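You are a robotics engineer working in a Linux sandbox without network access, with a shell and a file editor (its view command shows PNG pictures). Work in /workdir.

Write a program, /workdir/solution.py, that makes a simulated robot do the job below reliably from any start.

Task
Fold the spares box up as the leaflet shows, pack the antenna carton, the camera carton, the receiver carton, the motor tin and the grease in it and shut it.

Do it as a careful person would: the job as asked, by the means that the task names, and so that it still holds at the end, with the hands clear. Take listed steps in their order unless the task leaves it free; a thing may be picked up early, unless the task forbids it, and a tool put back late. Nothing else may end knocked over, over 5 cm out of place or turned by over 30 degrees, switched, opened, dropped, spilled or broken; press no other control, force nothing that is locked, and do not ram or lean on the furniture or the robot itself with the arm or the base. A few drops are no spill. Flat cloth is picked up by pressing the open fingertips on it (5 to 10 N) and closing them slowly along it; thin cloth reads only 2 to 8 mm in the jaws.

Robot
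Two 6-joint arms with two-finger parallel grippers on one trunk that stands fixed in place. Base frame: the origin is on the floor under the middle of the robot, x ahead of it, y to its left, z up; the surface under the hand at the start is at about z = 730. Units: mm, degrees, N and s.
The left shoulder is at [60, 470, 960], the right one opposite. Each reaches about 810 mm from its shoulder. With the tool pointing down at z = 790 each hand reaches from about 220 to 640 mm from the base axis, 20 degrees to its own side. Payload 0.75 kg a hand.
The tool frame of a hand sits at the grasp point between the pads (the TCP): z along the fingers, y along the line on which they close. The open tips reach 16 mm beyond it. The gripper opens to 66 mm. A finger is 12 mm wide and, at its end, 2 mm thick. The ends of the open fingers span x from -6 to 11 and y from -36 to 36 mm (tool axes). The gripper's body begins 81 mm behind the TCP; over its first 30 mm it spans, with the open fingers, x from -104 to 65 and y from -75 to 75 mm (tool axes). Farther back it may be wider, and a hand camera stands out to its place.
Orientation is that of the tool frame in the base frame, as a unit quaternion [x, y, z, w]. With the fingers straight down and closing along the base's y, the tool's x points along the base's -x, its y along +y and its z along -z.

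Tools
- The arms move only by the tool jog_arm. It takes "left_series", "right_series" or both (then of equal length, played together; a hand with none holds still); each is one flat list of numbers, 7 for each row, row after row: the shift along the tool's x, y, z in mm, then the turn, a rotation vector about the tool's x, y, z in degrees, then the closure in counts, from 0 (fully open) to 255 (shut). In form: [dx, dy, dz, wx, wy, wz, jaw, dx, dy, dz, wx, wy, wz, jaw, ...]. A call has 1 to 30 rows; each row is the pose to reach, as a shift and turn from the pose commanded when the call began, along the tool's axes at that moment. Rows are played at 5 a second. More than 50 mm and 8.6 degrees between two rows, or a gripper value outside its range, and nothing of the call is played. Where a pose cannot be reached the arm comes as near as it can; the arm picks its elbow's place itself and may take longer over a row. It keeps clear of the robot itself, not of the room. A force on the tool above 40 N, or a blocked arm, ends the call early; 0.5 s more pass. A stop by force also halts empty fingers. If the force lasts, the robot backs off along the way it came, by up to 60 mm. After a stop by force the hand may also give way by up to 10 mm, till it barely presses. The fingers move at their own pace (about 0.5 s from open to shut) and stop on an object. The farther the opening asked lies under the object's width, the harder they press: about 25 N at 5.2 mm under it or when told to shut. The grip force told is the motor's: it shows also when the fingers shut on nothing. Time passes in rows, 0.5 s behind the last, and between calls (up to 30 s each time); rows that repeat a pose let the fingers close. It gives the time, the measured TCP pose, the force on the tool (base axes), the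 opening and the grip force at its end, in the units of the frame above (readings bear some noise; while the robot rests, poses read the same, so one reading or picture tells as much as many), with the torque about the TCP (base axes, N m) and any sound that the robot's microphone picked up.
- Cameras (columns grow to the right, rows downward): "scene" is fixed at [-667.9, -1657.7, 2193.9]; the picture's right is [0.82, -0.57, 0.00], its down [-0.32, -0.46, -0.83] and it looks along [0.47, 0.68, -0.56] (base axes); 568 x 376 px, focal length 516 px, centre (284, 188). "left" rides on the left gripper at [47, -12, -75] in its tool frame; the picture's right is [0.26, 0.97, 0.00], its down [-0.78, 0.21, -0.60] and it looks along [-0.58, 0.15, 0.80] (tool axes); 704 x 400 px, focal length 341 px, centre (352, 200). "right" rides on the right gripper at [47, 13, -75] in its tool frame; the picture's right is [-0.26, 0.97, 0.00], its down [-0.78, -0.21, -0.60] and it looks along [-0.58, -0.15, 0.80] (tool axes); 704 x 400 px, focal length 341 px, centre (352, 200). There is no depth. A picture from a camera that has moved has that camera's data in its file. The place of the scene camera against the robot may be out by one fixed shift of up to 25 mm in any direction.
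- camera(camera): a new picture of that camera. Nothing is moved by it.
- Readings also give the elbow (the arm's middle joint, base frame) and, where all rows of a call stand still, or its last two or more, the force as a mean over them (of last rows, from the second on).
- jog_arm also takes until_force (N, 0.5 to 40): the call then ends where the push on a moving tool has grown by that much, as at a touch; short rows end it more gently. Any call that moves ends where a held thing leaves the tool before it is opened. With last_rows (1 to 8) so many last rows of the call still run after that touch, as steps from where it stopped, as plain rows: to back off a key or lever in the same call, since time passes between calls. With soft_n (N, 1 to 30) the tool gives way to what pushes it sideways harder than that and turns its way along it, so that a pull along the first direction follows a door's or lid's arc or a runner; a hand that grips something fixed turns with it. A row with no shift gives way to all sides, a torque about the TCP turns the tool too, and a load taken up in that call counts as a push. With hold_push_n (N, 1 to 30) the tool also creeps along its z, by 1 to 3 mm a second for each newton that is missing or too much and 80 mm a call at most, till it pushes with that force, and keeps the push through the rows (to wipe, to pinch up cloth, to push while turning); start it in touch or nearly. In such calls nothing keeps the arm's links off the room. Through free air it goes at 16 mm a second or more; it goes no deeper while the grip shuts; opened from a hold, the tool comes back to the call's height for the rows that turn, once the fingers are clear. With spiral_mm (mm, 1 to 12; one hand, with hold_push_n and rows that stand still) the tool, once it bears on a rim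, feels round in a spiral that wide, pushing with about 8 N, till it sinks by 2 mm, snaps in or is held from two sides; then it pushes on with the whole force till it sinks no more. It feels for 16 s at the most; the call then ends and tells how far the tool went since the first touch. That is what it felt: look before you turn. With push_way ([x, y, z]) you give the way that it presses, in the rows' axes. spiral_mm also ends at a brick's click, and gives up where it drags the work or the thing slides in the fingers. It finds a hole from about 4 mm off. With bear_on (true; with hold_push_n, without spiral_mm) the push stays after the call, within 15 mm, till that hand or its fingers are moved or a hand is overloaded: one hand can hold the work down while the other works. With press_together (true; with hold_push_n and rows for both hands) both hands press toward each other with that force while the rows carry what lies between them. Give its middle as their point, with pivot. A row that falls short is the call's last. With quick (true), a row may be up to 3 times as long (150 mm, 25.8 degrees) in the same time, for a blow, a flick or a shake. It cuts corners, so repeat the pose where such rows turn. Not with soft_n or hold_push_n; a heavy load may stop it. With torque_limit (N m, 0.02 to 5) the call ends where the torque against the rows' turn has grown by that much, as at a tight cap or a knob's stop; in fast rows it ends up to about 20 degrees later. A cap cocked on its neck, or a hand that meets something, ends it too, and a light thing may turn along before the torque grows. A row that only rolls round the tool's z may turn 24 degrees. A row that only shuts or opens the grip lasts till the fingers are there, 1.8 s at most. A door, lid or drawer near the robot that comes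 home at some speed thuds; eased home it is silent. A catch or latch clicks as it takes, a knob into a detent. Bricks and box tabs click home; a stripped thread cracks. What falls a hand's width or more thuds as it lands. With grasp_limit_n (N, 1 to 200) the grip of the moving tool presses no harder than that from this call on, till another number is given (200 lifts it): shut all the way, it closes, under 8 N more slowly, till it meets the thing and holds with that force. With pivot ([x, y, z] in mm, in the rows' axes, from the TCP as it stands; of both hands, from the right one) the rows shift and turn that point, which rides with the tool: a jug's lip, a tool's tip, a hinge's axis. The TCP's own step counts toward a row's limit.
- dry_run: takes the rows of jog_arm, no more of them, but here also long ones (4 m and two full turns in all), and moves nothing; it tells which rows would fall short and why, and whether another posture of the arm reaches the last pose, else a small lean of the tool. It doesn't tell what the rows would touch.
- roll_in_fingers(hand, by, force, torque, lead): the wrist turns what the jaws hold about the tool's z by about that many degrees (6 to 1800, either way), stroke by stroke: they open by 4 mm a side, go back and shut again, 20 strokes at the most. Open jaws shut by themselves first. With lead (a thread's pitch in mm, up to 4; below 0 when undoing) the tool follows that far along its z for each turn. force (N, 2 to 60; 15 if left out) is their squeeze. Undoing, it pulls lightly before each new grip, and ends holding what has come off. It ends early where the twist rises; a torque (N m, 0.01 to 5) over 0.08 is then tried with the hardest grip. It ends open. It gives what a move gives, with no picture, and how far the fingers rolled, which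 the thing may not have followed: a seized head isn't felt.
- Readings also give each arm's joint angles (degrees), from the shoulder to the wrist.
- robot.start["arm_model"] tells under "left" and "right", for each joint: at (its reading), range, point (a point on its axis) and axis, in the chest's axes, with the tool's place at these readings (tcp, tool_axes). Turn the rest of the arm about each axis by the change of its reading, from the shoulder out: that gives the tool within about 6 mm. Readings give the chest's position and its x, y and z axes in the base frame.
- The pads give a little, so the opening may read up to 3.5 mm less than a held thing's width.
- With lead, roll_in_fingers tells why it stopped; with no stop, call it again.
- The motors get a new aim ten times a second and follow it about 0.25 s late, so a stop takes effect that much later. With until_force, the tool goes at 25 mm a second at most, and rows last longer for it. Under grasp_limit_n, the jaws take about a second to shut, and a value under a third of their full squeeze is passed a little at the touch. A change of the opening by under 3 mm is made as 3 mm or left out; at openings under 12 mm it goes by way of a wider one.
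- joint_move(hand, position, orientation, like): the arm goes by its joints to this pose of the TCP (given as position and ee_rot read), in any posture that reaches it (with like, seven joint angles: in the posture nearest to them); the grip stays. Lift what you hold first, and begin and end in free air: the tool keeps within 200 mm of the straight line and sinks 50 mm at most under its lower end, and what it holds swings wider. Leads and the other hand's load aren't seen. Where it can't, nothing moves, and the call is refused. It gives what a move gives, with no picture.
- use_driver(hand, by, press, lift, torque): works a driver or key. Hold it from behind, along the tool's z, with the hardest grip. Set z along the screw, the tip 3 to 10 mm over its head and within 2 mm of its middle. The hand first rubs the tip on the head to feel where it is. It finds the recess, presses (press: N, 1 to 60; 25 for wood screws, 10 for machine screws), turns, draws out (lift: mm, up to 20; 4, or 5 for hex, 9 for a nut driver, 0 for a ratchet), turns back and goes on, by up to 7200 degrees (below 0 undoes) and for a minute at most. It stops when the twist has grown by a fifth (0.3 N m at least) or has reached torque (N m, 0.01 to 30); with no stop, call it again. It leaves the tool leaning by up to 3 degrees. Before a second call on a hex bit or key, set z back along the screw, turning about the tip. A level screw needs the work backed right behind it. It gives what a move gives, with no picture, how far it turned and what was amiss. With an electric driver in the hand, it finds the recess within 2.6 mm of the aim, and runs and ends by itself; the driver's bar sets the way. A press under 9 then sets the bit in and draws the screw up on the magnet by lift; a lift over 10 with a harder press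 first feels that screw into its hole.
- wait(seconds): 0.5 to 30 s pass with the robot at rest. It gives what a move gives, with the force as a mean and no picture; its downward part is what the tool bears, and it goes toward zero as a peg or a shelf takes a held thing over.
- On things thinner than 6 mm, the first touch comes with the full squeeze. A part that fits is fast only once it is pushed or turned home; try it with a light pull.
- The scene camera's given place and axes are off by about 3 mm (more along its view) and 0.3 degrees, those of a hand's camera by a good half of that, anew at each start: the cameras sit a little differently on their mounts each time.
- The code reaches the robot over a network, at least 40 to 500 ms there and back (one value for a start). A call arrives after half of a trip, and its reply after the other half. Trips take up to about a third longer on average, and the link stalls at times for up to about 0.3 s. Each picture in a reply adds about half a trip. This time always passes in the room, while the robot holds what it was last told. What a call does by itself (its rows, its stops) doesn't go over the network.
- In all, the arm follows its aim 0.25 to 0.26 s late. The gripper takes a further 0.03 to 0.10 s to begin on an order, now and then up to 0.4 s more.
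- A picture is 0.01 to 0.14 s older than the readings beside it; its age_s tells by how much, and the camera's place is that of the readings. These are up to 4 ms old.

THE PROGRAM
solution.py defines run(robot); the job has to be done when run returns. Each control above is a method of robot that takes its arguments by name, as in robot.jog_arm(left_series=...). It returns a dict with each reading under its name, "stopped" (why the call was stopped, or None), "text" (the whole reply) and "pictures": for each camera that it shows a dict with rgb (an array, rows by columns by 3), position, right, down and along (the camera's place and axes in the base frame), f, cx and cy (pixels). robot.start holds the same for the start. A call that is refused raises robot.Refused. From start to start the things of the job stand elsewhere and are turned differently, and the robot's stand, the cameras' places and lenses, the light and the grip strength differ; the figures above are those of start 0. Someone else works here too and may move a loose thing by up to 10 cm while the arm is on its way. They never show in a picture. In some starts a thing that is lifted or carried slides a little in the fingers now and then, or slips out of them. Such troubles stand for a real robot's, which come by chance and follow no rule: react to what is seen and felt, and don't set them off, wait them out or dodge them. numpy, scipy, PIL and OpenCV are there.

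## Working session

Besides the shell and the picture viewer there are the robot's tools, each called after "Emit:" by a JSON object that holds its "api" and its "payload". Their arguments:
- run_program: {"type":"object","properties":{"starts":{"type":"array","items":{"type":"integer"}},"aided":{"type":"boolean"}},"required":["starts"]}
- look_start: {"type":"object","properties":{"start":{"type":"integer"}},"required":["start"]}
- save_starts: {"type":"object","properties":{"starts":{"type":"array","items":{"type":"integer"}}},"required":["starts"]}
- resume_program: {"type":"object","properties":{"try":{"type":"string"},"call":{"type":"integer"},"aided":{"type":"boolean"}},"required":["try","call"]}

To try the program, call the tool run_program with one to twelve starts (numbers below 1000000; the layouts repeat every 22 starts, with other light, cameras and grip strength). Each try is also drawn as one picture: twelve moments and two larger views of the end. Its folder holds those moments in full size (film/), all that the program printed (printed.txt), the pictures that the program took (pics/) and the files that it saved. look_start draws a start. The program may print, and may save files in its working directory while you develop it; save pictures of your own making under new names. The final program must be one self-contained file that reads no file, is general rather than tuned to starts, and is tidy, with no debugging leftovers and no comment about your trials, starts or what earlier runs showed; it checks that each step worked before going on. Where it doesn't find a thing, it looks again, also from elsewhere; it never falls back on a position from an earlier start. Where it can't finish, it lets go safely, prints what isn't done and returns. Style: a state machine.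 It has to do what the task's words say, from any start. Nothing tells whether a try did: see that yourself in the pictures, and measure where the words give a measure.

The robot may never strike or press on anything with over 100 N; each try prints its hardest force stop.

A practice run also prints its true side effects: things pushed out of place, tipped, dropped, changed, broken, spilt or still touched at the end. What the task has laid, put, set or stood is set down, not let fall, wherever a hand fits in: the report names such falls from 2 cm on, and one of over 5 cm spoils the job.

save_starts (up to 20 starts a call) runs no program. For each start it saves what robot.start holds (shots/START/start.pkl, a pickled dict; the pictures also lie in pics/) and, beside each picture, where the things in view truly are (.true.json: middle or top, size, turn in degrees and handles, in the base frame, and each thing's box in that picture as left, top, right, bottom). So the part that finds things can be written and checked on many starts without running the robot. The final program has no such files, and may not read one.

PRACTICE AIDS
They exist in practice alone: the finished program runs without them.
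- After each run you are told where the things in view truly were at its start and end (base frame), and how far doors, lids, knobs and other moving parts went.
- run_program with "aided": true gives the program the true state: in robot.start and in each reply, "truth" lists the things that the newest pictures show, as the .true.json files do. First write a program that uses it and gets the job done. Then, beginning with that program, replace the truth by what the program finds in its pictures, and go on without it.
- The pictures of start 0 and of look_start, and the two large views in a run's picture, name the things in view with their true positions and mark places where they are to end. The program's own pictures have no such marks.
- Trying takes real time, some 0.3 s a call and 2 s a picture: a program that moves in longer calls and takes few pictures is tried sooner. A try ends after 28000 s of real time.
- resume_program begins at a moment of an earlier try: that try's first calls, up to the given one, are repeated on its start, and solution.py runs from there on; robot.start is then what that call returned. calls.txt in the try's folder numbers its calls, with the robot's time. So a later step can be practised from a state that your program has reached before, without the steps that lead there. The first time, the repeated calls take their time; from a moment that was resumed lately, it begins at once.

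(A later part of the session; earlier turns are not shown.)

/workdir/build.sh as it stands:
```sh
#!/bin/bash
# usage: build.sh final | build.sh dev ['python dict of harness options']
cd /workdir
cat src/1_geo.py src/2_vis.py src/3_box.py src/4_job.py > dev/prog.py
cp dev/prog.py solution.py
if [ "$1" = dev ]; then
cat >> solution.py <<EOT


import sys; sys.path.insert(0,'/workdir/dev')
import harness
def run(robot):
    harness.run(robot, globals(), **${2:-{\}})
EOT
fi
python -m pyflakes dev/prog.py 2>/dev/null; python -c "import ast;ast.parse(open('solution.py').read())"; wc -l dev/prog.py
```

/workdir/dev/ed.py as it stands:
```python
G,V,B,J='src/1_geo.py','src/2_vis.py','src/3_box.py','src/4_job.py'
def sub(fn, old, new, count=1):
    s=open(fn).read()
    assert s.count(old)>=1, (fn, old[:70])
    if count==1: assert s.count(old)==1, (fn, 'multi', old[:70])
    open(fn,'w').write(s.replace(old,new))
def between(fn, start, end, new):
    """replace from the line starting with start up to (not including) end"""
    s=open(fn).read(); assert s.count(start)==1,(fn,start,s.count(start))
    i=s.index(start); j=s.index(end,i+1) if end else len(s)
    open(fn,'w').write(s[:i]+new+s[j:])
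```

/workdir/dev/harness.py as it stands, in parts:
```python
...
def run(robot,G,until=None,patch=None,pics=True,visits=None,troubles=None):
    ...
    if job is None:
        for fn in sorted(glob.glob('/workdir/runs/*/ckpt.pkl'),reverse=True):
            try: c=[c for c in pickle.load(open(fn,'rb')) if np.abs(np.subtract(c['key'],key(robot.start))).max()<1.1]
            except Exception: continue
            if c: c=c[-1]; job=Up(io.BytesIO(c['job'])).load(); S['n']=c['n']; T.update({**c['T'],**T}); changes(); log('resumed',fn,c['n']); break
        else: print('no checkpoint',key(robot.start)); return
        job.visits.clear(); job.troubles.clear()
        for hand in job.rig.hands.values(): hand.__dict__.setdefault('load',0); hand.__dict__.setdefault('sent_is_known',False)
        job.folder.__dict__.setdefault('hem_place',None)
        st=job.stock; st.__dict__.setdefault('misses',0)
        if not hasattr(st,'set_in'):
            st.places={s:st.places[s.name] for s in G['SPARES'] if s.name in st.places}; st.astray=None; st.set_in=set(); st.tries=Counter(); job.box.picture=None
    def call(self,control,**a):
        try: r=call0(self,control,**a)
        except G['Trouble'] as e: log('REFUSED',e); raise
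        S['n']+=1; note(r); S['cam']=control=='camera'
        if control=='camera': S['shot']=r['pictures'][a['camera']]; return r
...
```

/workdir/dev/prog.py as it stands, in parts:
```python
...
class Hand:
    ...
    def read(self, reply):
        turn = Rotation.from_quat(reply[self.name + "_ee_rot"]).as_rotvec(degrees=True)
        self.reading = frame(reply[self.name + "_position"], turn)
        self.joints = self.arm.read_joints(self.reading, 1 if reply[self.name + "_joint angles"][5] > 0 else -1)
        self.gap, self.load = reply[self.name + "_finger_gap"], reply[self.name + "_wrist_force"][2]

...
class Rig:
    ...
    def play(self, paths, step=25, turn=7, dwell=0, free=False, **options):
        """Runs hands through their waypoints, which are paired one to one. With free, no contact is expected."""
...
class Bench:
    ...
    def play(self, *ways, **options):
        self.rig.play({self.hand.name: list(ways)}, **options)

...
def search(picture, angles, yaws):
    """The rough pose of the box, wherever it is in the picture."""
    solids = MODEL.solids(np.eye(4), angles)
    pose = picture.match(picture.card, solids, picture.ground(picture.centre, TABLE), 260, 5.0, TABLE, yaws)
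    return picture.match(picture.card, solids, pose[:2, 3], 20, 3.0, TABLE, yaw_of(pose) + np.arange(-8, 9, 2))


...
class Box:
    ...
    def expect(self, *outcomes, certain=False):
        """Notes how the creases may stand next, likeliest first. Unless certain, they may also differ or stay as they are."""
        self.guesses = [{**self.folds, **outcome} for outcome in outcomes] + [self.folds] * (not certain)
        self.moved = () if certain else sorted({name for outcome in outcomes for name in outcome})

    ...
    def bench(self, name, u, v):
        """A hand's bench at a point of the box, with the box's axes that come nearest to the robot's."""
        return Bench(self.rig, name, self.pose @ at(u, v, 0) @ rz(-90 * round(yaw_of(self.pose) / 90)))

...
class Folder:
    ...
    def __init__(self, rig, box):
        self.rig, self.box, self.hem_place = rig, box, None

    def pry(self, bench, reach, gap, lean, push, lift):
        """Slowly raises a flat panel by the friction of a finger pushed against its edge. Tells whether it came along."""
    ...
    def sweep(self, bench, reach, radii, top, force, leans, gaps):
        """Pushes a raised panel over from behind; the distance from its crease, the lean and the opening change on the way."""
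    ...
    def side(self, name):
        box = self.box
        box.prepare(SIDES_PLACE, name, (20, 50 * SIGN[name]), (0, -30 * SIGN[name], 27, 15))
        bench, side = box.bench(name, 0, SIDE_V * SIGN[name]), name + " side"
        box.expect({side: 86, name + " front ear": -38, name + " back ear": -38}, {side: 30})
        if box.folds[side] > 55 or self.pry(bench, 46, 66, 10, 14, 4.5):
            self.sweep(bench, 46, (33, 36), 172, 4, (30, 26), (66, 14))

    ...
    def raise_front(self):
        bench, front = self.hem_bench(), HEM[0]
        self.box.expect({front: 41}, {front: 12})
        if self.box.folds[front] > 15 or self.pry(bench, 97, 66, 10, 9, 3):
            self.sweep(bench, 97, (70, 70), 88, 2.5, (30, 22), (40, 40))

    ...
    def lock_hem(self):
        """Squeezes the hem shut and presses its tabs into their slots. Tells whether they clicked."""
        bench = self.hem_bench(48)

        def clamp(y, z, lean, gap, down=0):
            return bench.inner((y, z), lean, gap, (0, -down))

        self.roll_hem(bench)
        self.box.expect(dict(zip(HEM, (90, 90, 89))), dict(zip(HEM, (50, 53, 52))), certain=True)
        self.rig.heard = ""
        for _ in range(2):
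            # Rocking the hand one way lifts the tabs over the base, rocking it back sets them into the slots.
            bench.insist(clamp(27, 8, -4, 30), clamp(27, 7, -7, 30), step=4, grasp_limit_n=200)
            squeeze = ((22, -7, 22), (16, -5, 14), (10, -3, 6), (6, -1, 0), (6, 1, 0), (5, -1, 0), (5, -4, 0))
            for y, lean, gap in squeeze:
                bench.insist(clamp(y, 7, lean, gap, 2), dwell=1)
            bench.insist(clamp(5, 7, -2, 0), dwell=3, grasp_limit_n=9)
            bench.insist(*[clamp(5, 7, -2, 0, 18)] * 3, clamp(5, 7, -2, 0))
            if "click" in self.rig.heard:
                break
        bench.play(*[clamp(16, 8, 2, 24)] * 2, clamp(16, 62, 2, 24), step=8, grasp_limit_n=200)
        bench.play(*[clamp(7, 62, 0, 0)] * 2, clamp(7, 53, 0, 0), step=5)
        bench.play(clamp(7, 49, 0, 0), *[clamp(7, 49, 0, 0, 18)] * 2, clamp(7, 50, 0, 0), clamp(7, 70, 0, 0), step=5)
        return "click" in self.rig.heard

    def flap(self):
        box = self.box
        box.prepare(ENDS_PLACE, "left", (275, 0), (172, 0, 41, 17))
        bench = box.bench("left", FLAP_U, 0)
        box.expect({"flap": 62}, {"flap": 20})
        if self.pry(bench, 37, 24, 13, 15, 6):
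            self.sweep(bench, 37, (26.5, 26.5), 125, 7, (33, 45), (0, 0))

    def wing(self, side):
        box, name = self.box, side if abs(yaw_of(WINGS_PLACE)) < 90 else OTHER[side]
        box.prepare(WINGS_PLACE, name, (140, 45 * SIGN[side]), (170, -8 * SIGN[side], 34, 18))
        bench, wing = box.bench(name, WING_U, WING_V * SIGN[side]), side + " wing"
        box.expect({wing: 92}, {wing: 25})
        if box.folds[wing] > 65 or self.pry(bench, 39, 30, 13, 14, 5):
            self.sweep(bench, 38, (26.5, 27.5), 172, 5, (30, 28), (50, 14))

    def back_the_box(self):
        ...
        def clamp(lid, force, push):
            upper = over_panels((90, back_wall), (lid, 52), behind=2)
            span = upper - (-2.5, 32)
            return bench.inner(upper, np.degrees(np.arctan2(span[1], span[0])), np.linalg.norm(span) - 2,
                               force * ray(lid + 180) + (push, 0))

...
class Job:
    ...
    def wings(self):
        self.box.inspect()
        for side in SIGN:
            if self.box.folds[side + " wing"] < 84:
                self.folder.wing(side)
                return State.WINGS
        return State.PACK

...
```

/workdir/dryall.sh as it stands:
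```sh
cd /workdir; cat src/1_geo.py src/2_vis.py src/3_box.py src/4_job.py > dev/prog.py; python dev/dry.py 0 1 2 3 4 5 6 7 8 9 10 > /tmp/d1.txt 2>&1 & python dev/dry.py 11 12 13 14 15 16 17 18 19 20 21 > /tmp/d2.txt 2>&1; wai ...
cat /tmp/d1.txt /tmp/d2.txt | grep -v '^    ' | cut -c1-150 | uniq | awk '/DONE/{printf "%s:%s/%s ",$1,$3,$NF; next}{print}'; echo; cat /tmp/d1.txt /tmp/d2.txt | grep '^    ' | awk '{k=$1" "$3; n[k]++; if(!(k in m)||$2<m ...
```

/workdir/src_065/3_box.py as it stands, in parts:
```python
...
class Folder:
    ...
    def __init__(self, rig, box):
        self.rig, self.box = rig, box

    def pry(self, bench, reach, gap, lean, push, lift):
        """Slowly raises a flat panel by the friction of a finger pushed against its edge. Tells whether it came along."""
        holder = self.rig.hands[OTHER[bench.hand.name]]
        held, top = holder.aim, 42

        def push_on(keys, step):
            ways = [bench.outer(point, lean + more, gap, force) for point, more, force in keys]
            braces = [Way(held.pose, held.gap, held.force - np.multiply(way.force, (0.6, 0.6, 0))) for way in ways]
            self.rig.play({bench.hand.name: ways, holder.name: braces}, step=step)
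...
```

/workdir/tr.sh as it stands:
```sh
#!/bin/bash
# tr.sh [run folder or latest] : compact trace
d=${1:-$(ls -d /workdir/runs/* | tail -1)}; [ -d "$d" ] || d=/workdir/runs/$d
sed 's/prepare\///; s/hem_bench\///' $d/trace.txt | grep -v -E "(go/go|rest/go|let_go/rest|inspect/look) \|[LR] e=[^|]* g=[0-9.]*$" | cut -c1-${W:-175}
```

```bash
cd /workdir && grep -ohE "[LR]W:[0-9-]+/[0-9-]+" runs/073*/trace.txt | sed 's/[LR]W://' | sort | uniq -c | sort -k2 -t/ -n | awk '{printf "%s(%s) ",$2,$1}'; echo; for r in 134 151; do echo "--- $r"; W=150 ./tr.sh 073_start$r | awk '/== FLAP 0/{f=1} /== WINGS 0/{f=0} f' | grep -E "==|fit|FLAP=" | cut -c1-150 | head -50; done
```

```text
4/4(1) 7/5(1) 5/5(2) 6/5(3) 21/25(1) 22/25(1) 22/26(2) 22/27(1) 26/27(1) 19/28(1) 20/28(1) 25/28(1) 21/29(1) 17/30(1) 26/30(1) 15/31(1) 21/31(1) 26/31(1) 19/32(1) 25/35(1) 95/98(1) 97/98(1) 96/98(2) 92/99(4) 94/99(6) 97/99(9) 95/99(16) 96/99(66) 93/100(1) 95/100(2) 92/100(3) 98/100(5) 97/100(25) 96/100(43) 
--- 134
== FLAP 0 at call 350
  #359 fit trust=0.996 0.0s err=[1.4 -0.3 -0.2] LS:86/90 LFE:84/90 RFE:83/90 LBE:96/92 RBE:99/92 WT:90/94 IW:89/84
#367 788s flap/pry/push_on |L e=[-10.7 -19.5 3.6] F=[5 -4 -5] g=24.4 |R e=[1.1 4.7 0.9] F=[-1 -8 21] g=0.0 FLAP=4
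== FLAP 1 at call 368
  #370 fit trust=0.996 0.2s err=[-0.0 0.2 0.8] LS:86/90 LFE:84/90 RFE:83/90 LBE:96/92 RBE:99/92 WT:90/94 IW:89/84 FLAP:4/4
#378 808s flap/pry/push_on |L e=[-8.1 -10.8 -0.8] F=[6 -1 -8] g=25.0 |R e=[1.0 5.0 0.9] F=[1 -8 20] g=0.0 FLAP=60
#379 811s flap/pry/push_on |L e=[-0.9 1.7 -1.6] F=[5 -3 -5] g=24.4 |R e=[1.0 4.9 1.0] F=[2 3 19] g=0.0 FLAP=28
== FLAP 2 at call 379
  #381 fit trust=0.996 0.2s err=[0.6 0.1 -0.0] LS:85/90 LFE:84/90 RFE:83/90 LBE:96/92 RBE:99/92 WT:90/94 IW:89/84 FLAP:30/28
#382 816s pry/go/go |L e=[2.6 2.2 2.3] F=[0 1 3] g=24.2 FLAP=20
#383 817s pry/go/go |L e=[3.0 0.6 0.8] F=[1 -0 4] g=24.2 FLAP=18
#384 818s pry/go/go |L e=[1.0 1.5 -0.6] F=[1 0 4] g=24.4 FLAP=15
#385 819s pry/press/press |L e=[-0.1 1.2 -0.6] F=[-4 4 12] g=24.2 FLAP=7
#386 821s flap/pry/push_on |L e=[-0.6 -5.1 0.5] F=[-2 15 7] g=26.4 |R e=[1.0 4.8 0.9] F=[-1 -11 20] g=0.0 box=[332 -70 732]@90 FLAP=15
#387 827s flap/pry/push_on |L e=[-13.6 -13.6 -4.5] F=[4 -2 -9] g=24.6 |R e=[0.9 5.2 1.0] F=[-2 -9 19] g=0.0 FLAP=65
#388 829s flap/pry/push_on |L e=[-1.8 -1.8 -2.9] F=[4 -4 -5] g=24.2 |R e=[0.9 5.2 1.0] F=[-2 -3 22] g=0.0 FLAP=34
== FLAP 3 at call 388
  #390 fit trust=0.996 0.2s err=[-0.9 0.1 0.1] LS:85/90 LFE:84/90 RFE:83/90 LBE:96/92 RBE:99/92 WT:90/94 IW:89/84 FLAP:35/34
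#391 835s pry/go/go |L e=[3.5 -0.2 0.9] F=[1 1 4] g=24.0 FLAP=19
#394 838s pry/press/press |L e=[2.0 -0.7 1.3] F=[2 -1 6] g=24.0 FLAP=13
#395 839s pry/press/press |L e=[1.4 -0.6 1.4] F=[1 1 8] g=24.2 FLAP=8
#397 842s flap/pry/push_on |L e=[-4.0 -9.1 1.1] F=[-1 8 3] g=25.2 |R e=[1.0 5.5 1.0] F=[0 -6 20] g=0.0 FLAP=26
#398 848s flap/pry/push_on |L e=[-13.6 -11.0 -6.4] F=[6 -3 -9] g=24.8 |R e=[0.9 5.7 1.0] F=[2 -2 18] g=0.0 FLAP=68
#399 850s flap/pry/push_on |L e=[-3.4 0.7 -3.9] F=[6 -4 -5] g=24.0 |R e=[0.9 5.7 1.2] F=[0 3 20] g=0.0 FLAP=36
== FLAP 4 at call 399
  #401 fit trust=0.996 0.2s err=[0.2 0.2 0.2] LS:86/90 LFE:84/90 RFE:83/90 LBE:96/92 RBE:99/92 WT:90/94 IW:89/84 FLAP:37/36
#402 856s pry/go/go |L e=[-0.6 1.3 1.1] F=[-0 0 4] g=23.8 FLAP=18
#403 857s pry/go/go |L e=[0.7 -0.5 -0.4] F=[-3 3 4] g=23.8 FLAP=17
#404 858s pry/press/press |L e=[0.8 -0.4 -0.5] F=[-4 5 4] g=23.8 FLAP=9
#406 861s flap/pry/push_on |L e=[-1.6 -5.1 0.6] F=[-4 16 7] g=25.6 |R e=[0.8 5.3 1.1] F=[-1 -7 18] g=0.0 FLAP=15
#407 867s flap/pry/push_on |L e=[-13.2 -12.7 -4.8] F=[5 -4 -9] g=24.4 |R e=[0.9 5.5 1.1] F=[2 -6 20] g=0.0 FLAP=64
#408 869s flap/pry/push_on |L e=[-2.6 0.8 -3.3] F=[5 -4 -4] g=23.8 |R e=[0.8 5.5 1.2] F=[-2 -3 21] g=0.0 FLAP=33
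== FLAP 5 at call 408
  #410 fit trust=0.995 0.2s err=[0.3 -0.2 0.4] LS:85/90 LFE:84/90 RFE:83/90 LBE:96/92 RBE:99/92 WT:90/94 IW:89/84 FLAP:34/33
#411 875s pry/go/go |L e=[0.3 -1.1 0.8] F=[1 -2 3] g=24.0 FLAP=20
#412 876s pry/go/go |L e=[-1.4 -0.9 0.2] F=[0 -0 2] g=24.0 FLAP=18
#414 878s pry/press/press |L e=[-0.6 -0.3 -0.0] F=[-4 2 6] g=24.0 FLAP=9
#415 878s pry/press/press |L e=[-0.2 -0.2 1.5] F=[-6 7 10] g=24.0 FLAP=8
#416 880s flap/pry/push_on |L e=[-7.9 -15.7 2.2] F=[-1 4 1] g=24.4 |R e=[0.9 5.7 1.0] F=[3 -5 19] g=0.0 FLAP=41
#417 883s flap/pry/push_on |L e=[-1.1 -1.5 -0.5] F=[5 -5 -4] g=24.2 |R e=[0.8 5.7 1.1] F=[1 2 22] g=0.0 FLAP=14
#418 885s sweep/go/go |L e=[0.9 0.4 1.8] F=[-3 2 4] g=0.0 FLAP=21
#420 892s flap/sweep |L e=[-2.0 -2.0 -2.1] F=[-2 6 6] g=0.0 FLAP=126
#421 895s flap/sweep |L e=[-0.9 1.8 -2.7] F=[6 -2 -5] g=0.0 FLAP=65
== FLAP 6 at call 421
  #423 fit trust=0.995 0.2s err=[0.0 0.1 0.3] LS:86/90 LFE:84/90 RFE:83/90 LBE:96/92 RBE:99/92 WT:90/94 IW:89/84 FLAP:66/65
--- 151
== FLAP 0 at call 349
  #359 fit trust=0.991 0.0s err=[1.7 0.4 0.4] LS:86/90 LFE:83/90 RFE:83/90 LBE:98/92 RBE:95/91 WT:90/94 IW:89/85
#367 797s flap/pry/push_on |L e=[0.7 -2.9 4.2] F=[1 13 8] g=25.6 |R e=[2.1 1.8 0.6] F=[-2 -12 26] g=0.0 FLAP=49
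#368 799s flap/pry/push_on |L e=[-0.4 -0.7 0.3] F=[5 -4 -6] g=24.3 |R e=[2.1 1.9 0.7] F=[-5 -9 29] g=0.0 FLAP=21
#372 808s flap/sweep |L e=[-1.3 -1.7 -1.3] F=[-3 6 6] g=0.0 FLAP=128
#373 812s flap/sweep |L e=[-0.8 2.5 -2.0] F=[4 -2 -5] g=0.0 FLAP=66
== FLAP 1 at call 373
  #375 fit trust=0.992 0.2s err=[-0.5 0.5 0.4] LS:83/90 LFE:83/90 RFE:83/90 LBE:98/92 RBE:95/91 WT:90/94 IW:89/85 FLAP:67/66
```

```bash
cd /workdir && W=150 ./tr.sh 073_start151 | awk '/== HEM 0/{f=1} /== FLAP 0/{f=0} f' | grep -E "==|fit|FW=|HEARD|STOP" | cut -c1-150 | head -70
```

```text
== HEM 0 at call 229
  #241 fit trust=0.991 0.0s err=[-0.1 -0.2 -0.6] LBE:98/93 RBE:95/91
  #249 fit trust=0.990 0.0s err=[-0.2 0.1 -0.6] LBE:98/93 RBE:95/91
#257 572s raise_front/pry/push_on |L e=[0.7 -2.6 2.0] F=[-2 10 22] g=0.0 |R e=[0.0 -12.2 -26.0] F=[4 -2 -4] g=64.8 FW=13 WT=14 IW=13
#258 576s raise_front/pry/push_on |L e=[0.7 -3.2 2.2] F=[-3 8 20] g=0.0 |R e=[-4.3 10.2 2.1] F=[1 1 -5] g=63.8 box=[332 -64 731]@90 FW=0 WT=-0 IW=-1
== HEM 1 at call 259
  #261 fit trust=0.990 0.1s err=[-0.1 -0.0 -0.7] RFE:77/80 LBE:98/93 RBE:95/91 FW:-1/0
#270 597s raise_front/pry/push_on |L e=[1.0 -3.5 2.2] F=[-3 11 22] g=0.0 |R e=[1.9 -12.4 -26.7] F=[7 -4 -2] g=65.0 FW=11 WT=16 IW=13
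#271 601s raise_front/pry/push_on |L e=[0.9 -3.8 2.2] F=[0 5 20] g=0.0 |R e=[-7.2 11.1 -0.4] F=[2 2 -4] g=63.8 FW=0 WT=1 IW=-1
== HEM 2 at call 272
  #274 fit trust=0.991 0.1s err=[0.3 -0.8 -0.7] LBE:98/93 RBE:95/91 FW:-1/0
#281 621s raise_front/pry/push_on |L e=[1.0 -3.6 2.2] F=[-2 9 22] g=0.0 |R e=[-1.7 -13.1 -27.1] F=[4 -5 -2] g=64.8 FW=12 WT=15 IW=12
#282 625s raise_front/pry/push_on |L e=[1.0 -4.0 2.2] F=[-2 6 21] g=0.0 |R e=[-7.8 9.7 -0.0] F=[-1 1 -4] g=63.8 FW=-0 WT=2 IW=-1
== HEM 3 at call 283
  #285 fit trust=0.991 0.2s err=[-0.3 1.0 0.0] LBE:98/93 RBE:95/91 FW:-1/-0
#293 646s raise_front/pry/push_on |L e=[1.2 -3.9 2.2] F=[1 6 19] g=0.0 |R e=[-3.0 -10.8 -25.9] F=[5 -4 -2] g=65.0 FW=10 WT=20 IW=14
#294 650s raise_front/pry/push_on |L e=[1.2 -4.2 2.2] F=[0 3 20] g=0.0 |R e=[-9.3 10.9 1.6] F=[-1 -0 -5] g=63.8 FW=0 WT=4 IW=-1
== HEM 4 at call 295
  #297 fit trust=0.991 0.1s err=[0.3 -0.5 0.1] LBE:98/92 RBE:95/91 FW:0/0 WT:0/4
#303 670s raise_front/pry/push_on |L e=[1.2 -4.0 2.3] F=[-1 7 20] g=0.0 |R e=[-2.5 -9.7 -25.2] F=[5 -2 -3] g=64.8 FW=12 WT=21 IW=12
#304 674s raise_front/pry/push_on |L e=[1.2 -4.2 2.2] F=[-0 5 21] g=0.0 |R e=[-3.5 5.1 -0.9] F=[-0 -2 -6] g=64.2 RS=87 FW=31 IW=10
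#305 676s raise_front/pry/push_on |L e=[1.2 -4.2 2.1] F=[-3 2 20] g=0.0 |R e=[-1.0 0.1 -0.5] F=[6 5 -3] g=63.8 FW=9 WT=8 IW=0
#308 685s raise_front/sweep |R e=[0.4 -7.8 -0.4] F=[-4 -6 2] g=40.1 RS=84 RFE=87 LFE=87 FW=76 WT=16 IW=6
#309 687s raise_front/sweep |R e=[0.4 -0.2 0.2] F=[-5 -7 2] g=40.1 RFE=88 LFE=88 FW=82
#310 691s raise_front/sweep |R e=[-2.4 0.2 -1.7] F=[0 0 -4] g=39.7 RFE=80 LS=83 FW=40 WT=9 IW=1
== HEM 5 at call 310
  #312 fit trust=0.989 0.1s err=[-1.1 0.4 -0.4] LBE:98/92 RBE:95/91 FW:45/40 WT:0/9
#316 702s crease_wall_top |R e=[0.9 -1.0 -0.8] F=[-5 -6 4] g=2.3 FW=45 WT=2 IW=-2
#317 706s crease_wall_top |R e=[1.9 -0.7 4.3] F=[-6 -8 8] g=2.3 FW=19 WT=84 IW=3
#318 709s crease_wall_top |R e=[1.4 0.3 2.0] F=[5 4 -3] g=20.1 FW=30 WT=42 IW=1
== HEM 6 at call 318
  #320 fit trust=0.990 0.2s err=[0.2 -0.4 -0.2] LBE:98/92 RBE:95/91 FW:30/30 WT:40/42 IW:4/1
  #331 fit trust=0.989 0.0s err=[0.5 -0.2 -0.3] LBE:98/92 RBE:95/91 IW:4/1
#334 740s lock_hem/roll_hem |R e=[-1.6 2.1 -0.5] F=[-4 -4 6] g=36.3 RS=90 RFE=90 LFE=90 FW=88 WT=97 IW=41
#336 743s lock_hem/insist/insist |R e=[0.1 -0.8 1.9] F=[2 0 9] g=24.9 FW=90 WT=89 IW=69
#344 754s lock_hem/insist/insist |R e=[0.9 -1.9 2.2] F=[0 -0 -1] g=8.6 HEARD click, click WT=80 IW=101
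#345 756s lock_hem |R e=[-1.6 0.5 -1.0] F=[-2 0 -5] g=23.6 FW=90 IW=100
== HEM 7 at call 347
  #349 fit trust=0.994 0.1s err=[-0.3 -0.1 -0.0] LS:86/90 LFE:83/90 RFE:83/90 LBE:98/92 RBE:95/91 WT:90/94 IW:89/85
```

```bash
cd /workdir && cat > /tmp/p.py <<'E'
import re,glob,collections
D=collections.defaultdict(list)
for run in sorted(glob.glob('/workdir/runs/067_start*')+glob.glob('/workdir/runs/07[23]_start*')):
    T=open(run+'/trace.txt').read()
    for st,key in (('SIDES','side'),('HEM','raise_front'),('FLAP','flap'),('WINGS','wing')):
        s=''
        for blk in T.split('\n== ')[1:]:
            if blk.startswith(st) and re.search(key+r'/(pry|sweep)',blk):
                p='pry' in blk; w=key+'/sweep' in blk
                mx=max([int(x) for l in blk.splitlines() if 'pry/push_on' in l for x in re.findall(r' (?:FW|FLAP|[LR]W|[LR]S)=(\d+)',l)] or [0])
                s+=('S' if p and w else 's' if w else ('+' if mx>24 else '-'))
        D[st].append(s)
for k,v in D.items(): print(k,' '.join(v))
E
python /tmp/p.py; grep -h "raise_front/pry/push_on" runs/073_start1{32,34,35,50,46}/trace.txt | grep -E "FW=" | sed 's/|L e=[^|]*|//; s/raise_front.pry.push_on//' | cut -c1-120
```

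```text
SIDES S+S +SS SS SS SS SS SS SS SS ++SS ++SS ++SS SS S+S S+S SS SS SS SS SS S+S SS S+S SS SS SS SS SS SS ++SS SS SS SS SS
HEM --S -S -S S -S -S -S -S -S -S -S --S -+s -+S --S -S -S S -S S -S -S --S -S -S -S S -S --S --S S ----S S -S
FLAP -+S --+S S --+S -+S +S S -+++S -+S S -+S S -+S -+S -+S -+S S -+S -+S -+S -+S -+S -+S -+S S -++++S S S -+S S -+S S S -+S
WINGS S+S SS S+S +s+S SS +S+S +s+S SS SS S++S +SS S+S SS S+S S+S +SS S+S -sS SS +S+S +S+S S-ssssssss+S -+SS S-+S +S+S -+S-+S +S+S S-+S +SS ++SS +S-+S +SS SS +S-+S
#257 596s  R e=[-1.0 -11.9 -26.6] F=[3 -5 -1] g=65.1 FW=10 WT=17 IW=14
#258 600s  R e=[-7.3 11.5 0.6] F=[-0 1 -4] g=63.7 box=[327 -64 731]@90 FW=-0 WT=4 IW=-2
#268 620s  R e=[-2.2 -10.1 -26.4] F=[6 -2 -3] g=64.5 FW=12 WT=21 IW=12
#269 624s  R e=[-4.2 5.8 -1.3] F=[1 -2 -4] g=64.3 FW=32 WT=20 IW=10 RS=88
#270 626s  R e=[-1.6 -0.3 -1.6] F=[4 4 -5] g=63.7 FW=10 WT=8 IW=0
#285 623s  R e=[0.5 -12.8 -26.8] F=[6 -5 -4] g=65.0 FW=12 WT=14 IW=13
#286 627s  R e=[-6.1 8.9 -0.1] F=[0 2 -6] g=63.8 FW=1 WT=1 IW=-0
#295 646s  R e=[-0.6 -10.8 -27.2] F=[5 -2 -3] g=64.8 FW=14 WT=16 IW=12
#296 650s  R e=[-2.9 6.1 -1.4] F=[0 -2 -6] g=64.2 FW=36 RS=86 RFE=81 WT=14 IW=10
#297 653s  R e=[0.7 1.0 -1.1] F=[5 5 -4] g=63.8 FW=12 RFE=79 WT=3 IW=0
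#261 601s  R e=[-2.1 -9.6 -25.2] F=[5 -2 -4] g=64.8 FW=16 WT=14 IW=13
#262 605s  R e=[-5.9 6.6 0.5] F=[1 -0 -6] g=64.5 RFE=82 RS=87 FW=39 WT=10 IW=9
#263 607s  R e=[-0.9 -0.4 0.3] F=[5 4 -4] g=64.0 RFE=81 FW=14 WT=-0 IW=0
#278 593s  R e=[-1.8 -11.1 -25.9] F=[6 -2 -3] g=64.6 FW=14 WT=14 IW=13
#279 597s  R e=[-3.5 4.9 -0.3] F=[2 -1 -5] g=64.1 RS=86 RFE=81 FW=37 WT=10 IW=9
#280 599s  R e=[-0.5 -1.3 -0.3] F=[7 5 -4] g=63.8 RFE=80 FW=13 WT=-0 IW=0
#300 666s  R e=[0.3 -12.3 -27.7] F=[4 -6 -4] g=65.0 FW=11 WT=15 IW=14
#301 670s  R e=[-7.0 10.6 -0.5] F=[1 1 -4] g=63.8 FW=0 WT=2 IW=-2
#313 693s  R e=[-1.7 -8.4 -23.8] F=[5 -2 -2] g=64.8 FW=10 WT=25 IW=14
#314 697s  R e=[-3.7 6.8 0.5] F=[1 -1 -4] g=64.2 FW=30 RS=87 WT=24 IW=11 RFE=81
#315 699s  R e=[-0.6 2.6 -0.0] F=[6 5 -3] g=63.8 FW=9 WT=9 IW=0 RFE=80
```

```bash
cd /workdir && cat > /tmp/e.py <<'E'
import sys; sys.path.insert(0,'/workdir/dev')
from ed import *
sub(B,'''        self.rig, self.box, self.hem_place = rig, box, None

''','''        self.rig, self.box = rig, box
        self.hem_place, self.pried = None, None

    def is_raised(self, panel):
        """Whether a panel needs no prying. A small angle in the picture counts only if a pry has just been tried."""
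        seen = self.box.folds[panel] > (15 if self.pried == panel else 70)
        self.pried = None if seen else panel
        return seen

''')
sub(B,'if box.folds[side] > 55 or self.pry(','if self.is_raised(side) or self.pry(')
sub(B,'if self.box.folds[front] > 15 or self.pry(','if self.is_raised(front) or self.pry(')
sub(B,'if self.pry(bench, 37,','if self.is_raised("flap") or self.pry(bench, 37,')
sub(B,'''        box.expect({wing: 92}, {wing: 25})
        if box.folds[wing] > 65 or self.pry(bench, 39, 30, 13, 14, 5):
            self.sweep(bench, 38, (26.5, 27.5), 172, 5, (30, 28), (50, 14))
''','''        box.expect({wing: 92}, {wing: 25})
        if self.is_raised(wing) or self.pry(bench, 39, 30, 13, 14, 5):
            self.sweep(bench, 38, (26.5, 27.5), 172 if box.folds[wing] > 70 else 156, 5, (30, 28), (50, 14))
''')
sub(B,'''        bench.play(*[clamp(7, 62, 0, 0)] * 2, clamp(7, 53, 0, 0), step=5)
        bench.play(clamp(7, 49, 0, 0), *[clamp(7, 49, 0, 0, 18)] * 2, clamp(7, 50, 0, 0), clamp(7, 70, 0, 0), step=5)
''','''        for y in (7, 10.5):
            bench.play(*[clamp(y, 62, 0, 0)] * 2, clamp(y, 53, 0, 0), step=5)
            bench.play(clamp(y, 49, 0, 0), *[clamp(y, 49, 0, 0, 18)] * 2, clamp(y, 50, 0, 0), clamp(y, 66, 0, 0), step=5)
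''')
sub(J,'side + " wing"] < 84','side + " wing"] < 87')
E
python /tmp/e.py && sed -i "s/job.folder.__dict__.setdefault('hem_place',None)/job.folder.__dict__.setdefault('hem_place',None); job.folder.__dict__.setdefault('pried',None)/" dev/harness.py && ./build.sh dev && ./dryall.sh 2>&1 | tail -14;  for r in 120 151 126; do echo "--- $r"; W=170 ./tr.sh 073_start$r | awk '/== PACK 0/{f=1} /== SHUT 0/{f=0} f' | grep -E "==|PRINT|STOP|NOT SEEN|slide" | cut -c1-170 | tr '\n' ';' | cut -c1-1500; echo; done
```

```text
1854 dev/prog.py
0:4/1441 1:5/1458 2:5/1478 3:3/1424 4:5/1491 5:3/1426 6:5/1486 7:4/1439 8:6/1485 9:4/1461 10:4/1441 11:5/1488 12:5/1476 13:6/1477 14:5/1447 15:5/1479 16:4/1434 17:5/1465 18:5/1475 19:4/1448 20:4/1460 21:5/1467 
hh ears/ear 11 x22
hh ears/flatten_back_ear 12 x22
hh hem/lock_hem/insist/insist 9 x22
hh wings/wing/pry/go 16 x1
margin calibrate/calibrate/look 3 x1
margin clear/park/move 4 x6
margin clear/park/move/lower 4 x3
margin clear/park/move/take 4 x8
margin pack/pack/move/take 6 x2
table shut/shut/go/go 7 x22
--- 120
== PACK 0 at call 476;== PACK 1 at call 503;PRINT Trouble while trying to pack the spares: the camera carton is not well in the fingers;== PACK 2 at call 516;  #520 camera carton NOT SEEN;== PACK 3 at call 524;== PACK 4 at call 540;== PACK 5 at call 556;== PACK 6 at call 573;== PACK 7 at call 589;

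--- 151
== PACK 0 at call 454;== PACK 1 at call 481;== PACK 2 at call 498;== PACK 3 at call 514;== PACK 4 at call 531;== PACK 5 at call 547;#554 1174s pack/slide/prepare |L e=[2.6 -0.3 2.0] F=[-6 7 16] g=0.0 camera=[373 -57 743]@0 receiver=[315 -51 742]@-90;== PACK 6 at call 557;#566 1203s pack/slide/prepare |L e=[1.4 -1.3 1.8] F=[-8 7 17] g=0.0;== PACK 7 at call 569;#586 1250s pack/slide/prepare |L e=[0.3 -1.6 2.2] F=[-3 3 11] g=0.0;#591 1261s slide/drag/go |R e=[2.2 -0.4 0.5] F=[2 3 3] g=15.6;#592 1262s slide/drag/go |R e=[2.4 -0.1 -0.0] F=[10 14 -3] g=15.6;#593 1262s slide/drag/go |R e=[0.8 -0.3 0.4] F=[10 13 -3] g=15.6;#594 1264s pack/slide/drag |R e=[-1.0 -0.1 1.1] F=[0 0 7] g=15.6;#595 1265s slide/drag/press |R e=[-0.9 -0.0 0.9] F=[4 3 12] g=15.8;#596 1266s pack/slide/drag |R e=[-7.2 3.3 -1.8] F=[8 12 -2] g=15.6 motor=[367 -1 744]@2;#597 1268s pack/slide/drag |R e=[-2.2 -0.1 -0.8] F=[-0 -1 -4] g=15.6;== PACK 8 at call 597;

--- 126
== PACK 0 at call 481;== PACK 1 at call 508;== PACK 2 at call 525;== PACK 3 at call 541;#548 1151s pack/slide/prepare |L e=[2.6 -3.2 1.5] F=[-3 4 14] g=0.0 box=[337 -33 731]@89 antenna=[284 -27 743]@89 camera=[393 -60 743]@173;#553 1161s slide/drag/go |R e=[1.0 0.7 1.6] F=[3 1 4] g=16.0;#554 1162s slide/drag/go |R e=[1.1 0.0 0.3] F=[4 6 -0] g=16.0;#555 1164s pack/slide/drag |R e=[0.3 -0.9 0.8] F=[-1 -2 9] g=16.4;#556 1164s slide/drag/press |R e=[0.4 -0.8 0.7] F=[1 1 13] g=16.4;#557 1166s pack/slide/drag |R e=[-4.6 2.4 -2.0] F=[6 11 -1] g=16.0 camera=[374 -55 743]@178;#558 1168s pack/slide/drag |R e=[-1.3 0.6 -2.0] F=[0 0 -4] g=16.0 camera=[372 -56 743]@177;== PACK 4 at call 558;#568 1191s pack/slide/prepare |L e=[1.6 -1.0 1.6] F=[-6 5 13] g=0.0 box=[338 -35 731]@89;#573 1202s slide/drag/go |R e=[-0.2 1.1 1.2] F=[0 2 2] g=9.0;#574 1202s slide/drag/go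 |R e=[0.9 0.1 0.5] F=[0 1 1] g=9.0;#575 1204s pack/slide/drag |R e=[1.2 -0.9 0.7] F=[-0 1 7] g=9.4;#576 1205s slide/drag/press |R e=[1.3 -0.8 0.5] F=[-1 -0 15] g=9.4;#577 1206s pack/slide/drag |R e=[0.1 -0.2 -2.1] F=[6 10 -2] g=9.0 receiver=[322 -50 742]@-91;#578 1208s pack/slide/drag |R e=[1.1 -0.1 -2.4] F=[-0 0 -5] g=9.0;== PACK 5 at call 578;== PACK 6 at call 598;#605 1265s pack/slide/prepare |L e=[-0.4 -0.8 1.6] F=[-4 4 11] g=0.0 box=[339 -37 731]@89;== PACK 7 at call 609;== PACK 8 at call 629;
```

```bash
cd /workdir && ./build.sh final && rm -rf src_074 && cp -r src src_074; tail -5 solution.py; grep -nE "open\(|truth|harness|import " solution.py
```

```text
1854 dev/prog.py
        self.recover()


def run(robot):
    Job(robot).run()
7:from collections import Counter, namedtuple
8:from dataclasses import dataclass
9:from enum import Enum
10:from itertools import product
12:import cv2
13:import numpy as np
14:from scipy.spatial.transform import Rotation
```

Emit:
{"api": "run_program", "payload": {"starts": [200,201,202,203,204,205,206,207,208,209,210,211]}}

```text
start 200: the program ran to its end; ended at 1414 s after 574 calls; force stops 0; side effects: none; picture: runs/074_start200/film.png
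truly, at the start (base frame, mm): spares box middle [308.0, 96.0, 731.0], turned -74.0 degrees; antenna carton middle [294.0, -204.0, 740.0], turned 119.0 degrees; spares box inside top [309.0, 96.0, 733.0], turned -74.0 degrees; camera carton middle [503.0, 334.0, 740.0], turned -23.0 degrees; receiver carton middle [572.0, 224.0, 739.0], turned -26.0 degrees; motor tin middle [467.0, -123.0, 741.0], turned -31.0 degrees; grease middle [375.0, -107.0, 740.0], turned 128.0 degrees; spares box right side middle [337.0, -9.0, 731.0], turned to 0.0 degrees (shut 90.0, open 0.0); spares box right front ear middle [254.0, -33.0, 731.0], turned to -0.0 degrees (shut 90.0, open 0.0); spares box left side middle [278.0, 201.0, 731.0], turned to 0.0 degrees (shut 90.0, open 0.0); spares box left back ear middle [358.0, 224.0, 731.0], turned to 0.0 degrees (shut 90.0, open 0.0); spares box back wall middle [389.0, 119.0, 731.0], turned to -0.0 degrees (shut 90.0, open 0.0); spares box right back ear middle [418.0, 14.0, 731.0], turned to 0.0 degrees (shut 90.0, open 0.0); spares box left front ear middle [194.0, 177.0, 731.0], turned to -0.0 degrees (shut 90.0, open 0.0); spares box front wall middle [227.0, 73.0, 731.0], turned to -0.0 degrees (shut 90.0, open 0.0); spares box left lid wing middle [440.0, 236.0, 731.0], turned to 0.0 degrees (shut 90.0, open 0.0)
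truly, at the end (base frame, mm): spares box middle [326.0, -32.0, 731.0], turned -1.0 degrees; spares box inside top [326.0, -31.0, 733.0], turned -1.0 degrees; race tray middle [268.0, -380.0, 742.0], turned -90.0 degrees; spares box wall top middle [325.0, -91.0, 776.0], turned to 92.5 degrees (shut 90.0, open 0.0); spares box front wall middle [325.0, -94.0, 754.0], turned to 89.4 degrees (shut 90.0, open 0.0); spares box inner wall middle [325.0, -87.0, 754.0], turned to 86.5 degrees (shut 90.0, open 0.0); spares box left front ear middle [267.0, -90.0, 754.0], turned to 89.6 degrees (shut 90.0, open 0.0); spares box lid flap middle [325.0, -82.0, 753.0], turned to 84.2 degrees (shut 90.0, open 0.0); spares box lid middle [326.0, -25.0, 774.0], turned to 95.4 degrees (shut 90.0, open 0.0); spares box back wall middle [327.0, 30.0, 754.0], turned to 87.4 degrees (shut 90.0, open 0.0); spares box left back ear middle [266.0, 27.0, 754.0], turned to 89.4 degrees (shut 90.0, open 0.0); spares box right side middle [413.0, -34.0, 754.0], turned to 89.7 degrees (shut 90.0, open 0.0); spares box left side middle [240.0, -31.0, 754.0], turned to 89.8 degrees (shut 90.0, open 0.0); spares box right lid wing middle [407.0, -28.0, 757.0], turned to 92.5 degrees (shut 90.0, open 0.0); spares box left lid wing middle [245.0, -26.0, 757.0], turned to 91.9 degrees (shut 90.0, open 0.0)
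truly, parts that move: spares box right side turns from 90 (shut) to 0 (open) degrees: 0 at the start, 0 to 161.6 on the way, 89.7 at the end; spares box right front ear turns from 90 (shut) to 0 (open) degrees: -0 at the start, -78.9 to 153.6 on the way, 89.6 at the end; spares box left side turns from 90 (shut) to 0 (open) degrees: 0 at the start, 0 to 161.6 on the way, 89.8 at the end; spares box left back ear turns from 90 (shut) to 0 (open) degrees: 0 at the start, -78.9 to 172 on the way, 89.4 at the end; spares box back wall turns from 90 (shut) to 0 (open) degrees: -0 at the start, -0.1 to 90.7 on the way, 87.4 at the end; spares box right back ear turns from 90 (shut) to 0 (open) degrees: 0 at the start, -78.9 to 172 on the way, 90.9 at the end; spares box left front ear turns from 90 (shut) to 0 (open) degrees: -0 at the start, -78.9 to 149.1 on the way, 89.6 at the end; spares box front wall turns from 90 (shut) to 0 (open) degrees: -0 at the start, -0 to 90.5 on the way, 89.4 at the end
The box is folded, packed and shut.

start 201: the program ran to its end; ended at 1276 s after 533 calls; force stops 0; side effects: none; picture: runs/074_start201/film.png
truly, at the start (base frame, mm): spares box middle [361.0, 155.0, 731.0], turned -76.0 degrees; antenna carton middle [514.0, -11.0, 740.0], turned 19.0 degrees; spares box inside top [362.0, 155.0, 733.0], turned -76.0 degrees; camera carton middle [338.0, 359.0, 740.0], turned -125.0 degrees; receiver carton middle [411.0, 456.0, 739.0], turned -151.0 degrees; motor tin middle [381.0, -151.0, 741.0], turned -136.0 degrees; grease middle [493.0, -242.0, 740.0], turned 21.0 degrees; spares box left lid wing middle [497.0, 291.0, 731.0], turned to 0.0 degrees (shut 90.0, open 0.0); spares box left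 back ear middle [415.0, 281.0, 731.0], turned to 0.0 degrees (shut 90.0, open 0.0); spares box right front ear middle [303.0, 28.0, 731.0], turned to -0.0 degrees (shut 90.0, open 0.0); spares box lid middle [519.0, 195.0, 731.0], turned to -0.0 degrees (shut 90.0, open 0.0); spares box right side middle [388.0, 49.0, 731.0], turned to 0.0 degrees (shut 90.0, open 0.0); spares box back wall middle [442.0, 176.0, 731.0], turned to -0.0 degrees (shut 90.0, open 0.0); spares box left side middle [334.0, 261.0, 731.0], turned to 0.0 degrees (shut 90.0, open 0.0); spares box lid flap middle [591.0, 213.0, 731.0], turned to 0.0 degrees (shut 90.0, open 0.0); spares box right back ear middle [469.0, 70.0, 731.0], turned to 0.0 degrees (shut 90.0, open 0.0)
truly, at the end (base frame, mm): spares box middle [327.0, -34.0, 731.0], turned 0.0 degrees; spares box inside top [326.0, -32.0, 733.0], turned 0.0 degrees; race tray middle [318.0, -330.0, 742.0], turned -90.0 degrees; spares box wall top middle [327.0, -92.0, 777.0], turned to 88.7 degrees (shut 90.0, open 0.0); spares box front wall middle [327.0, -96.0, 754.0], turned to 89.3 degrees (shut 90.0, open 0.0); spares box inner wall middle [327.0, -89.0, 755.0], turned to 90.4 degrees (shut 90.0, open 0.0); spares box left front ear middle [269.0, -93.0, 754.0], turned to 89.6 degrees (shut 90.0, open 0.0); spares box lid flap middle [327.0, -84.0, 753.0], turned to 84.3 degrees (shut 90.0, open 0.0); spares box lid middle [326.0, -27.0, 774.0], turned to 95.3 degrees (shut 90.0, open 0.0); spares box back wall middle [326.0, 29.0, 754.0], turned to 87.4 degrees (shut 90.0, open 0.0); spares box left side middle [240.0, -34.0, 754.0], turned to 89.8 degrees (shut 90.0, open 0.0); spares box right side middle [413.0, -33.0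, 754.0], turned to 89.9 degrees (shut 90.0, open 0.0); spares box left lid wing middle [245.0, -29.0, 757.0], turned to 92.0 degrees (shut 90.0, open 0.0); spares box right lid wing middle [408.0, -28.0, 757.0], turned to 91.8 degrees (shut 90.0, open 0.0); spares box left back ear middle [265.0, 24.0, 754.0], turned to 89.6 degrees (shut 90.0, open 0.0); box leaflet middle [739.0, 150.0, 863.0], turned -86.0 degrees
truly, parts that move: spares box left lid wing turns from 90 (shut) to 0 (open) degrees: 0 at the start, 0 to 164.1 on the way, 92 at the end; spares box left back ear turns from 90 (shut) to 0 (open) degrees: 0 at the start, -78.9 to 172 on the way, 89.6 at the end; spares box right front ear turns from 90 (shut) to 0 (open) degrees: -0 at the start, -78.9 to 150.9 on the way, 89.6 at the end; spares box lid turns from 90 (shut) to 0 (open) degrees: -0 at the start, -0.1 to 95.3 on the way, 95.3 at the end; spares box right side turns from 90 (shut) to 0 (open) degrees: 0 at the start, 0 to 161.8 on the way, 89.9 at the end; spares box back wall turns from 90 (shut) to 0 (open) degrees: -0 at the start, -0.1 to 90.9 on the way, 87.4 at the end; spares box left side turns from 90 (shut) to 0 (open) degrees: 0 at the start, -0.1 to 161.8 on the way, 89.8 at the end; spares box lid flap turns from 90 (shut) to 0 (open) degrees: 0 at the start, 0 to 126.4 on the way, 84.3 at the end
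The box is folded, packed and shut.

start 202: the program ran to its end; ended at 1232 s after 559 calls; force stops 0; side effects: none; picture: runs/074_start202/film.png
truly, at the start (base frame, mm): spares box middle [306.0, 45.0, 731.0], turned -102.0 degrees; antenna carton middle [436.0, -210.0, 740.0], turned 95.0 degrees; spares box inside top [308.0, 44.0, 733.0], turned -102.0 degrees; camera carton middle [386.0, 413.0, 740.0], turned -13.0 degrees; receiver carton middle [518.0, 201.0, 739.0], turned 29.0 degrees; motor tin middle [348.0, -220.0, 741.0], turned 74.0 degrees; grease middle [535.0, -132.0, 740.0], turned -91.0 degrees; spares box left side middle [328.0, 151.0, 731.0], turned to 0.0 degrees (shut 90.0, open 0.0); spares box left front ear middle [244.0, 169.0, 731.0], turned to -0.0 degrees (shut 90.0, open 0.0); spares box right side middle [283.0, -62.0, 731.0], turned to 0.0 degrees (shut 90.0, open 0.0); spares box left back ear middle [410.0, 134.0, 731.0], turned to 0.0 degrees (shut 90.0, open 0.0); spares box right front ear middle [198.0, -44.0, 731.0], turned to -0.0 degrees (shut 90.0, open 0.0); spares box front wall middle [223.0, 62.0, 731.0], turned to -0.0 degrees (shut 90.0, open 0.0); spares box right back ear middle [365.0, -79.0, 731.0], turned to 0.0 degrees (shut 90.0, open 0.0); spares box back wall middle [388.0, 27.0, 731.0], turned to -0.0 degrees (shut 90.0, open 0.0); spares box wall top middle [198.0, 67.0, 731.0], turned to -0.0 degrees (shut 90.0, open 0.0)
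truly, at the end (base frame, mm): spares box middle [321.0, -33.0, 731.0], turned -1.0 degrees; spares box inside top [321.0, -31.0, 733.0], turned -1.0 degrees; race tray middle [268.0, -380.0, 742.0], turned -90.0 degrees; spares box wall top middle [321.0, -91.0, 776.0], turned to 93.8 degrees (shut 90.0, open 0.0); spares box front wall middle [321.0, -95.0, 754.0], turned to 89.4 degrees (shut 90.0, open 0.0); spares box inner wall middle [321.0, -87.0, 754.0], turned to 85.2 degrees (shut 90.0, open 0.0); spares box lid flap middle [321.0, -83.0, 753.0], turned to 84.1 degrees (shut 90.0, open 0.0); spares box left front ear middle [263.0, -91.0, 754.0], turned to 89.6 degrees (shut 90.0, open 0.0); spares box lid middle [321.0, -26.0, 774.0], turned to 95.4 degrees (shut 90.0, open 0.0); spares box back wall middle [322.0, 30.0, 754.0], turned to 87.4 degrees (shut 90.0, open 0.0); spares box right side middle [408.0, -33.0, 754.0], turned to 89.8 degrees (shut 90.0, open 0.0); spares box right lid wing middle [403.0, -28.0, 757.0], turned to 89.3 degrees (shut 90.0, open 0.0); spares box left side middle [235.0, -32.0, 754.0], turned to 89.8 degrees (shut 90.0, open 0.0); spares box left lid wing middle [239.0, -27.0, 757.0], turned to 89.4 degrees (shut 90.0, open 0.0); spares box left back ear middle [261.0, 26.0, 754.0], turned to 89.4 degrees (shut 90.0, open 0.0); box leaflet middle [693.0, 136.0, 863.0], turned -90.0 degrees
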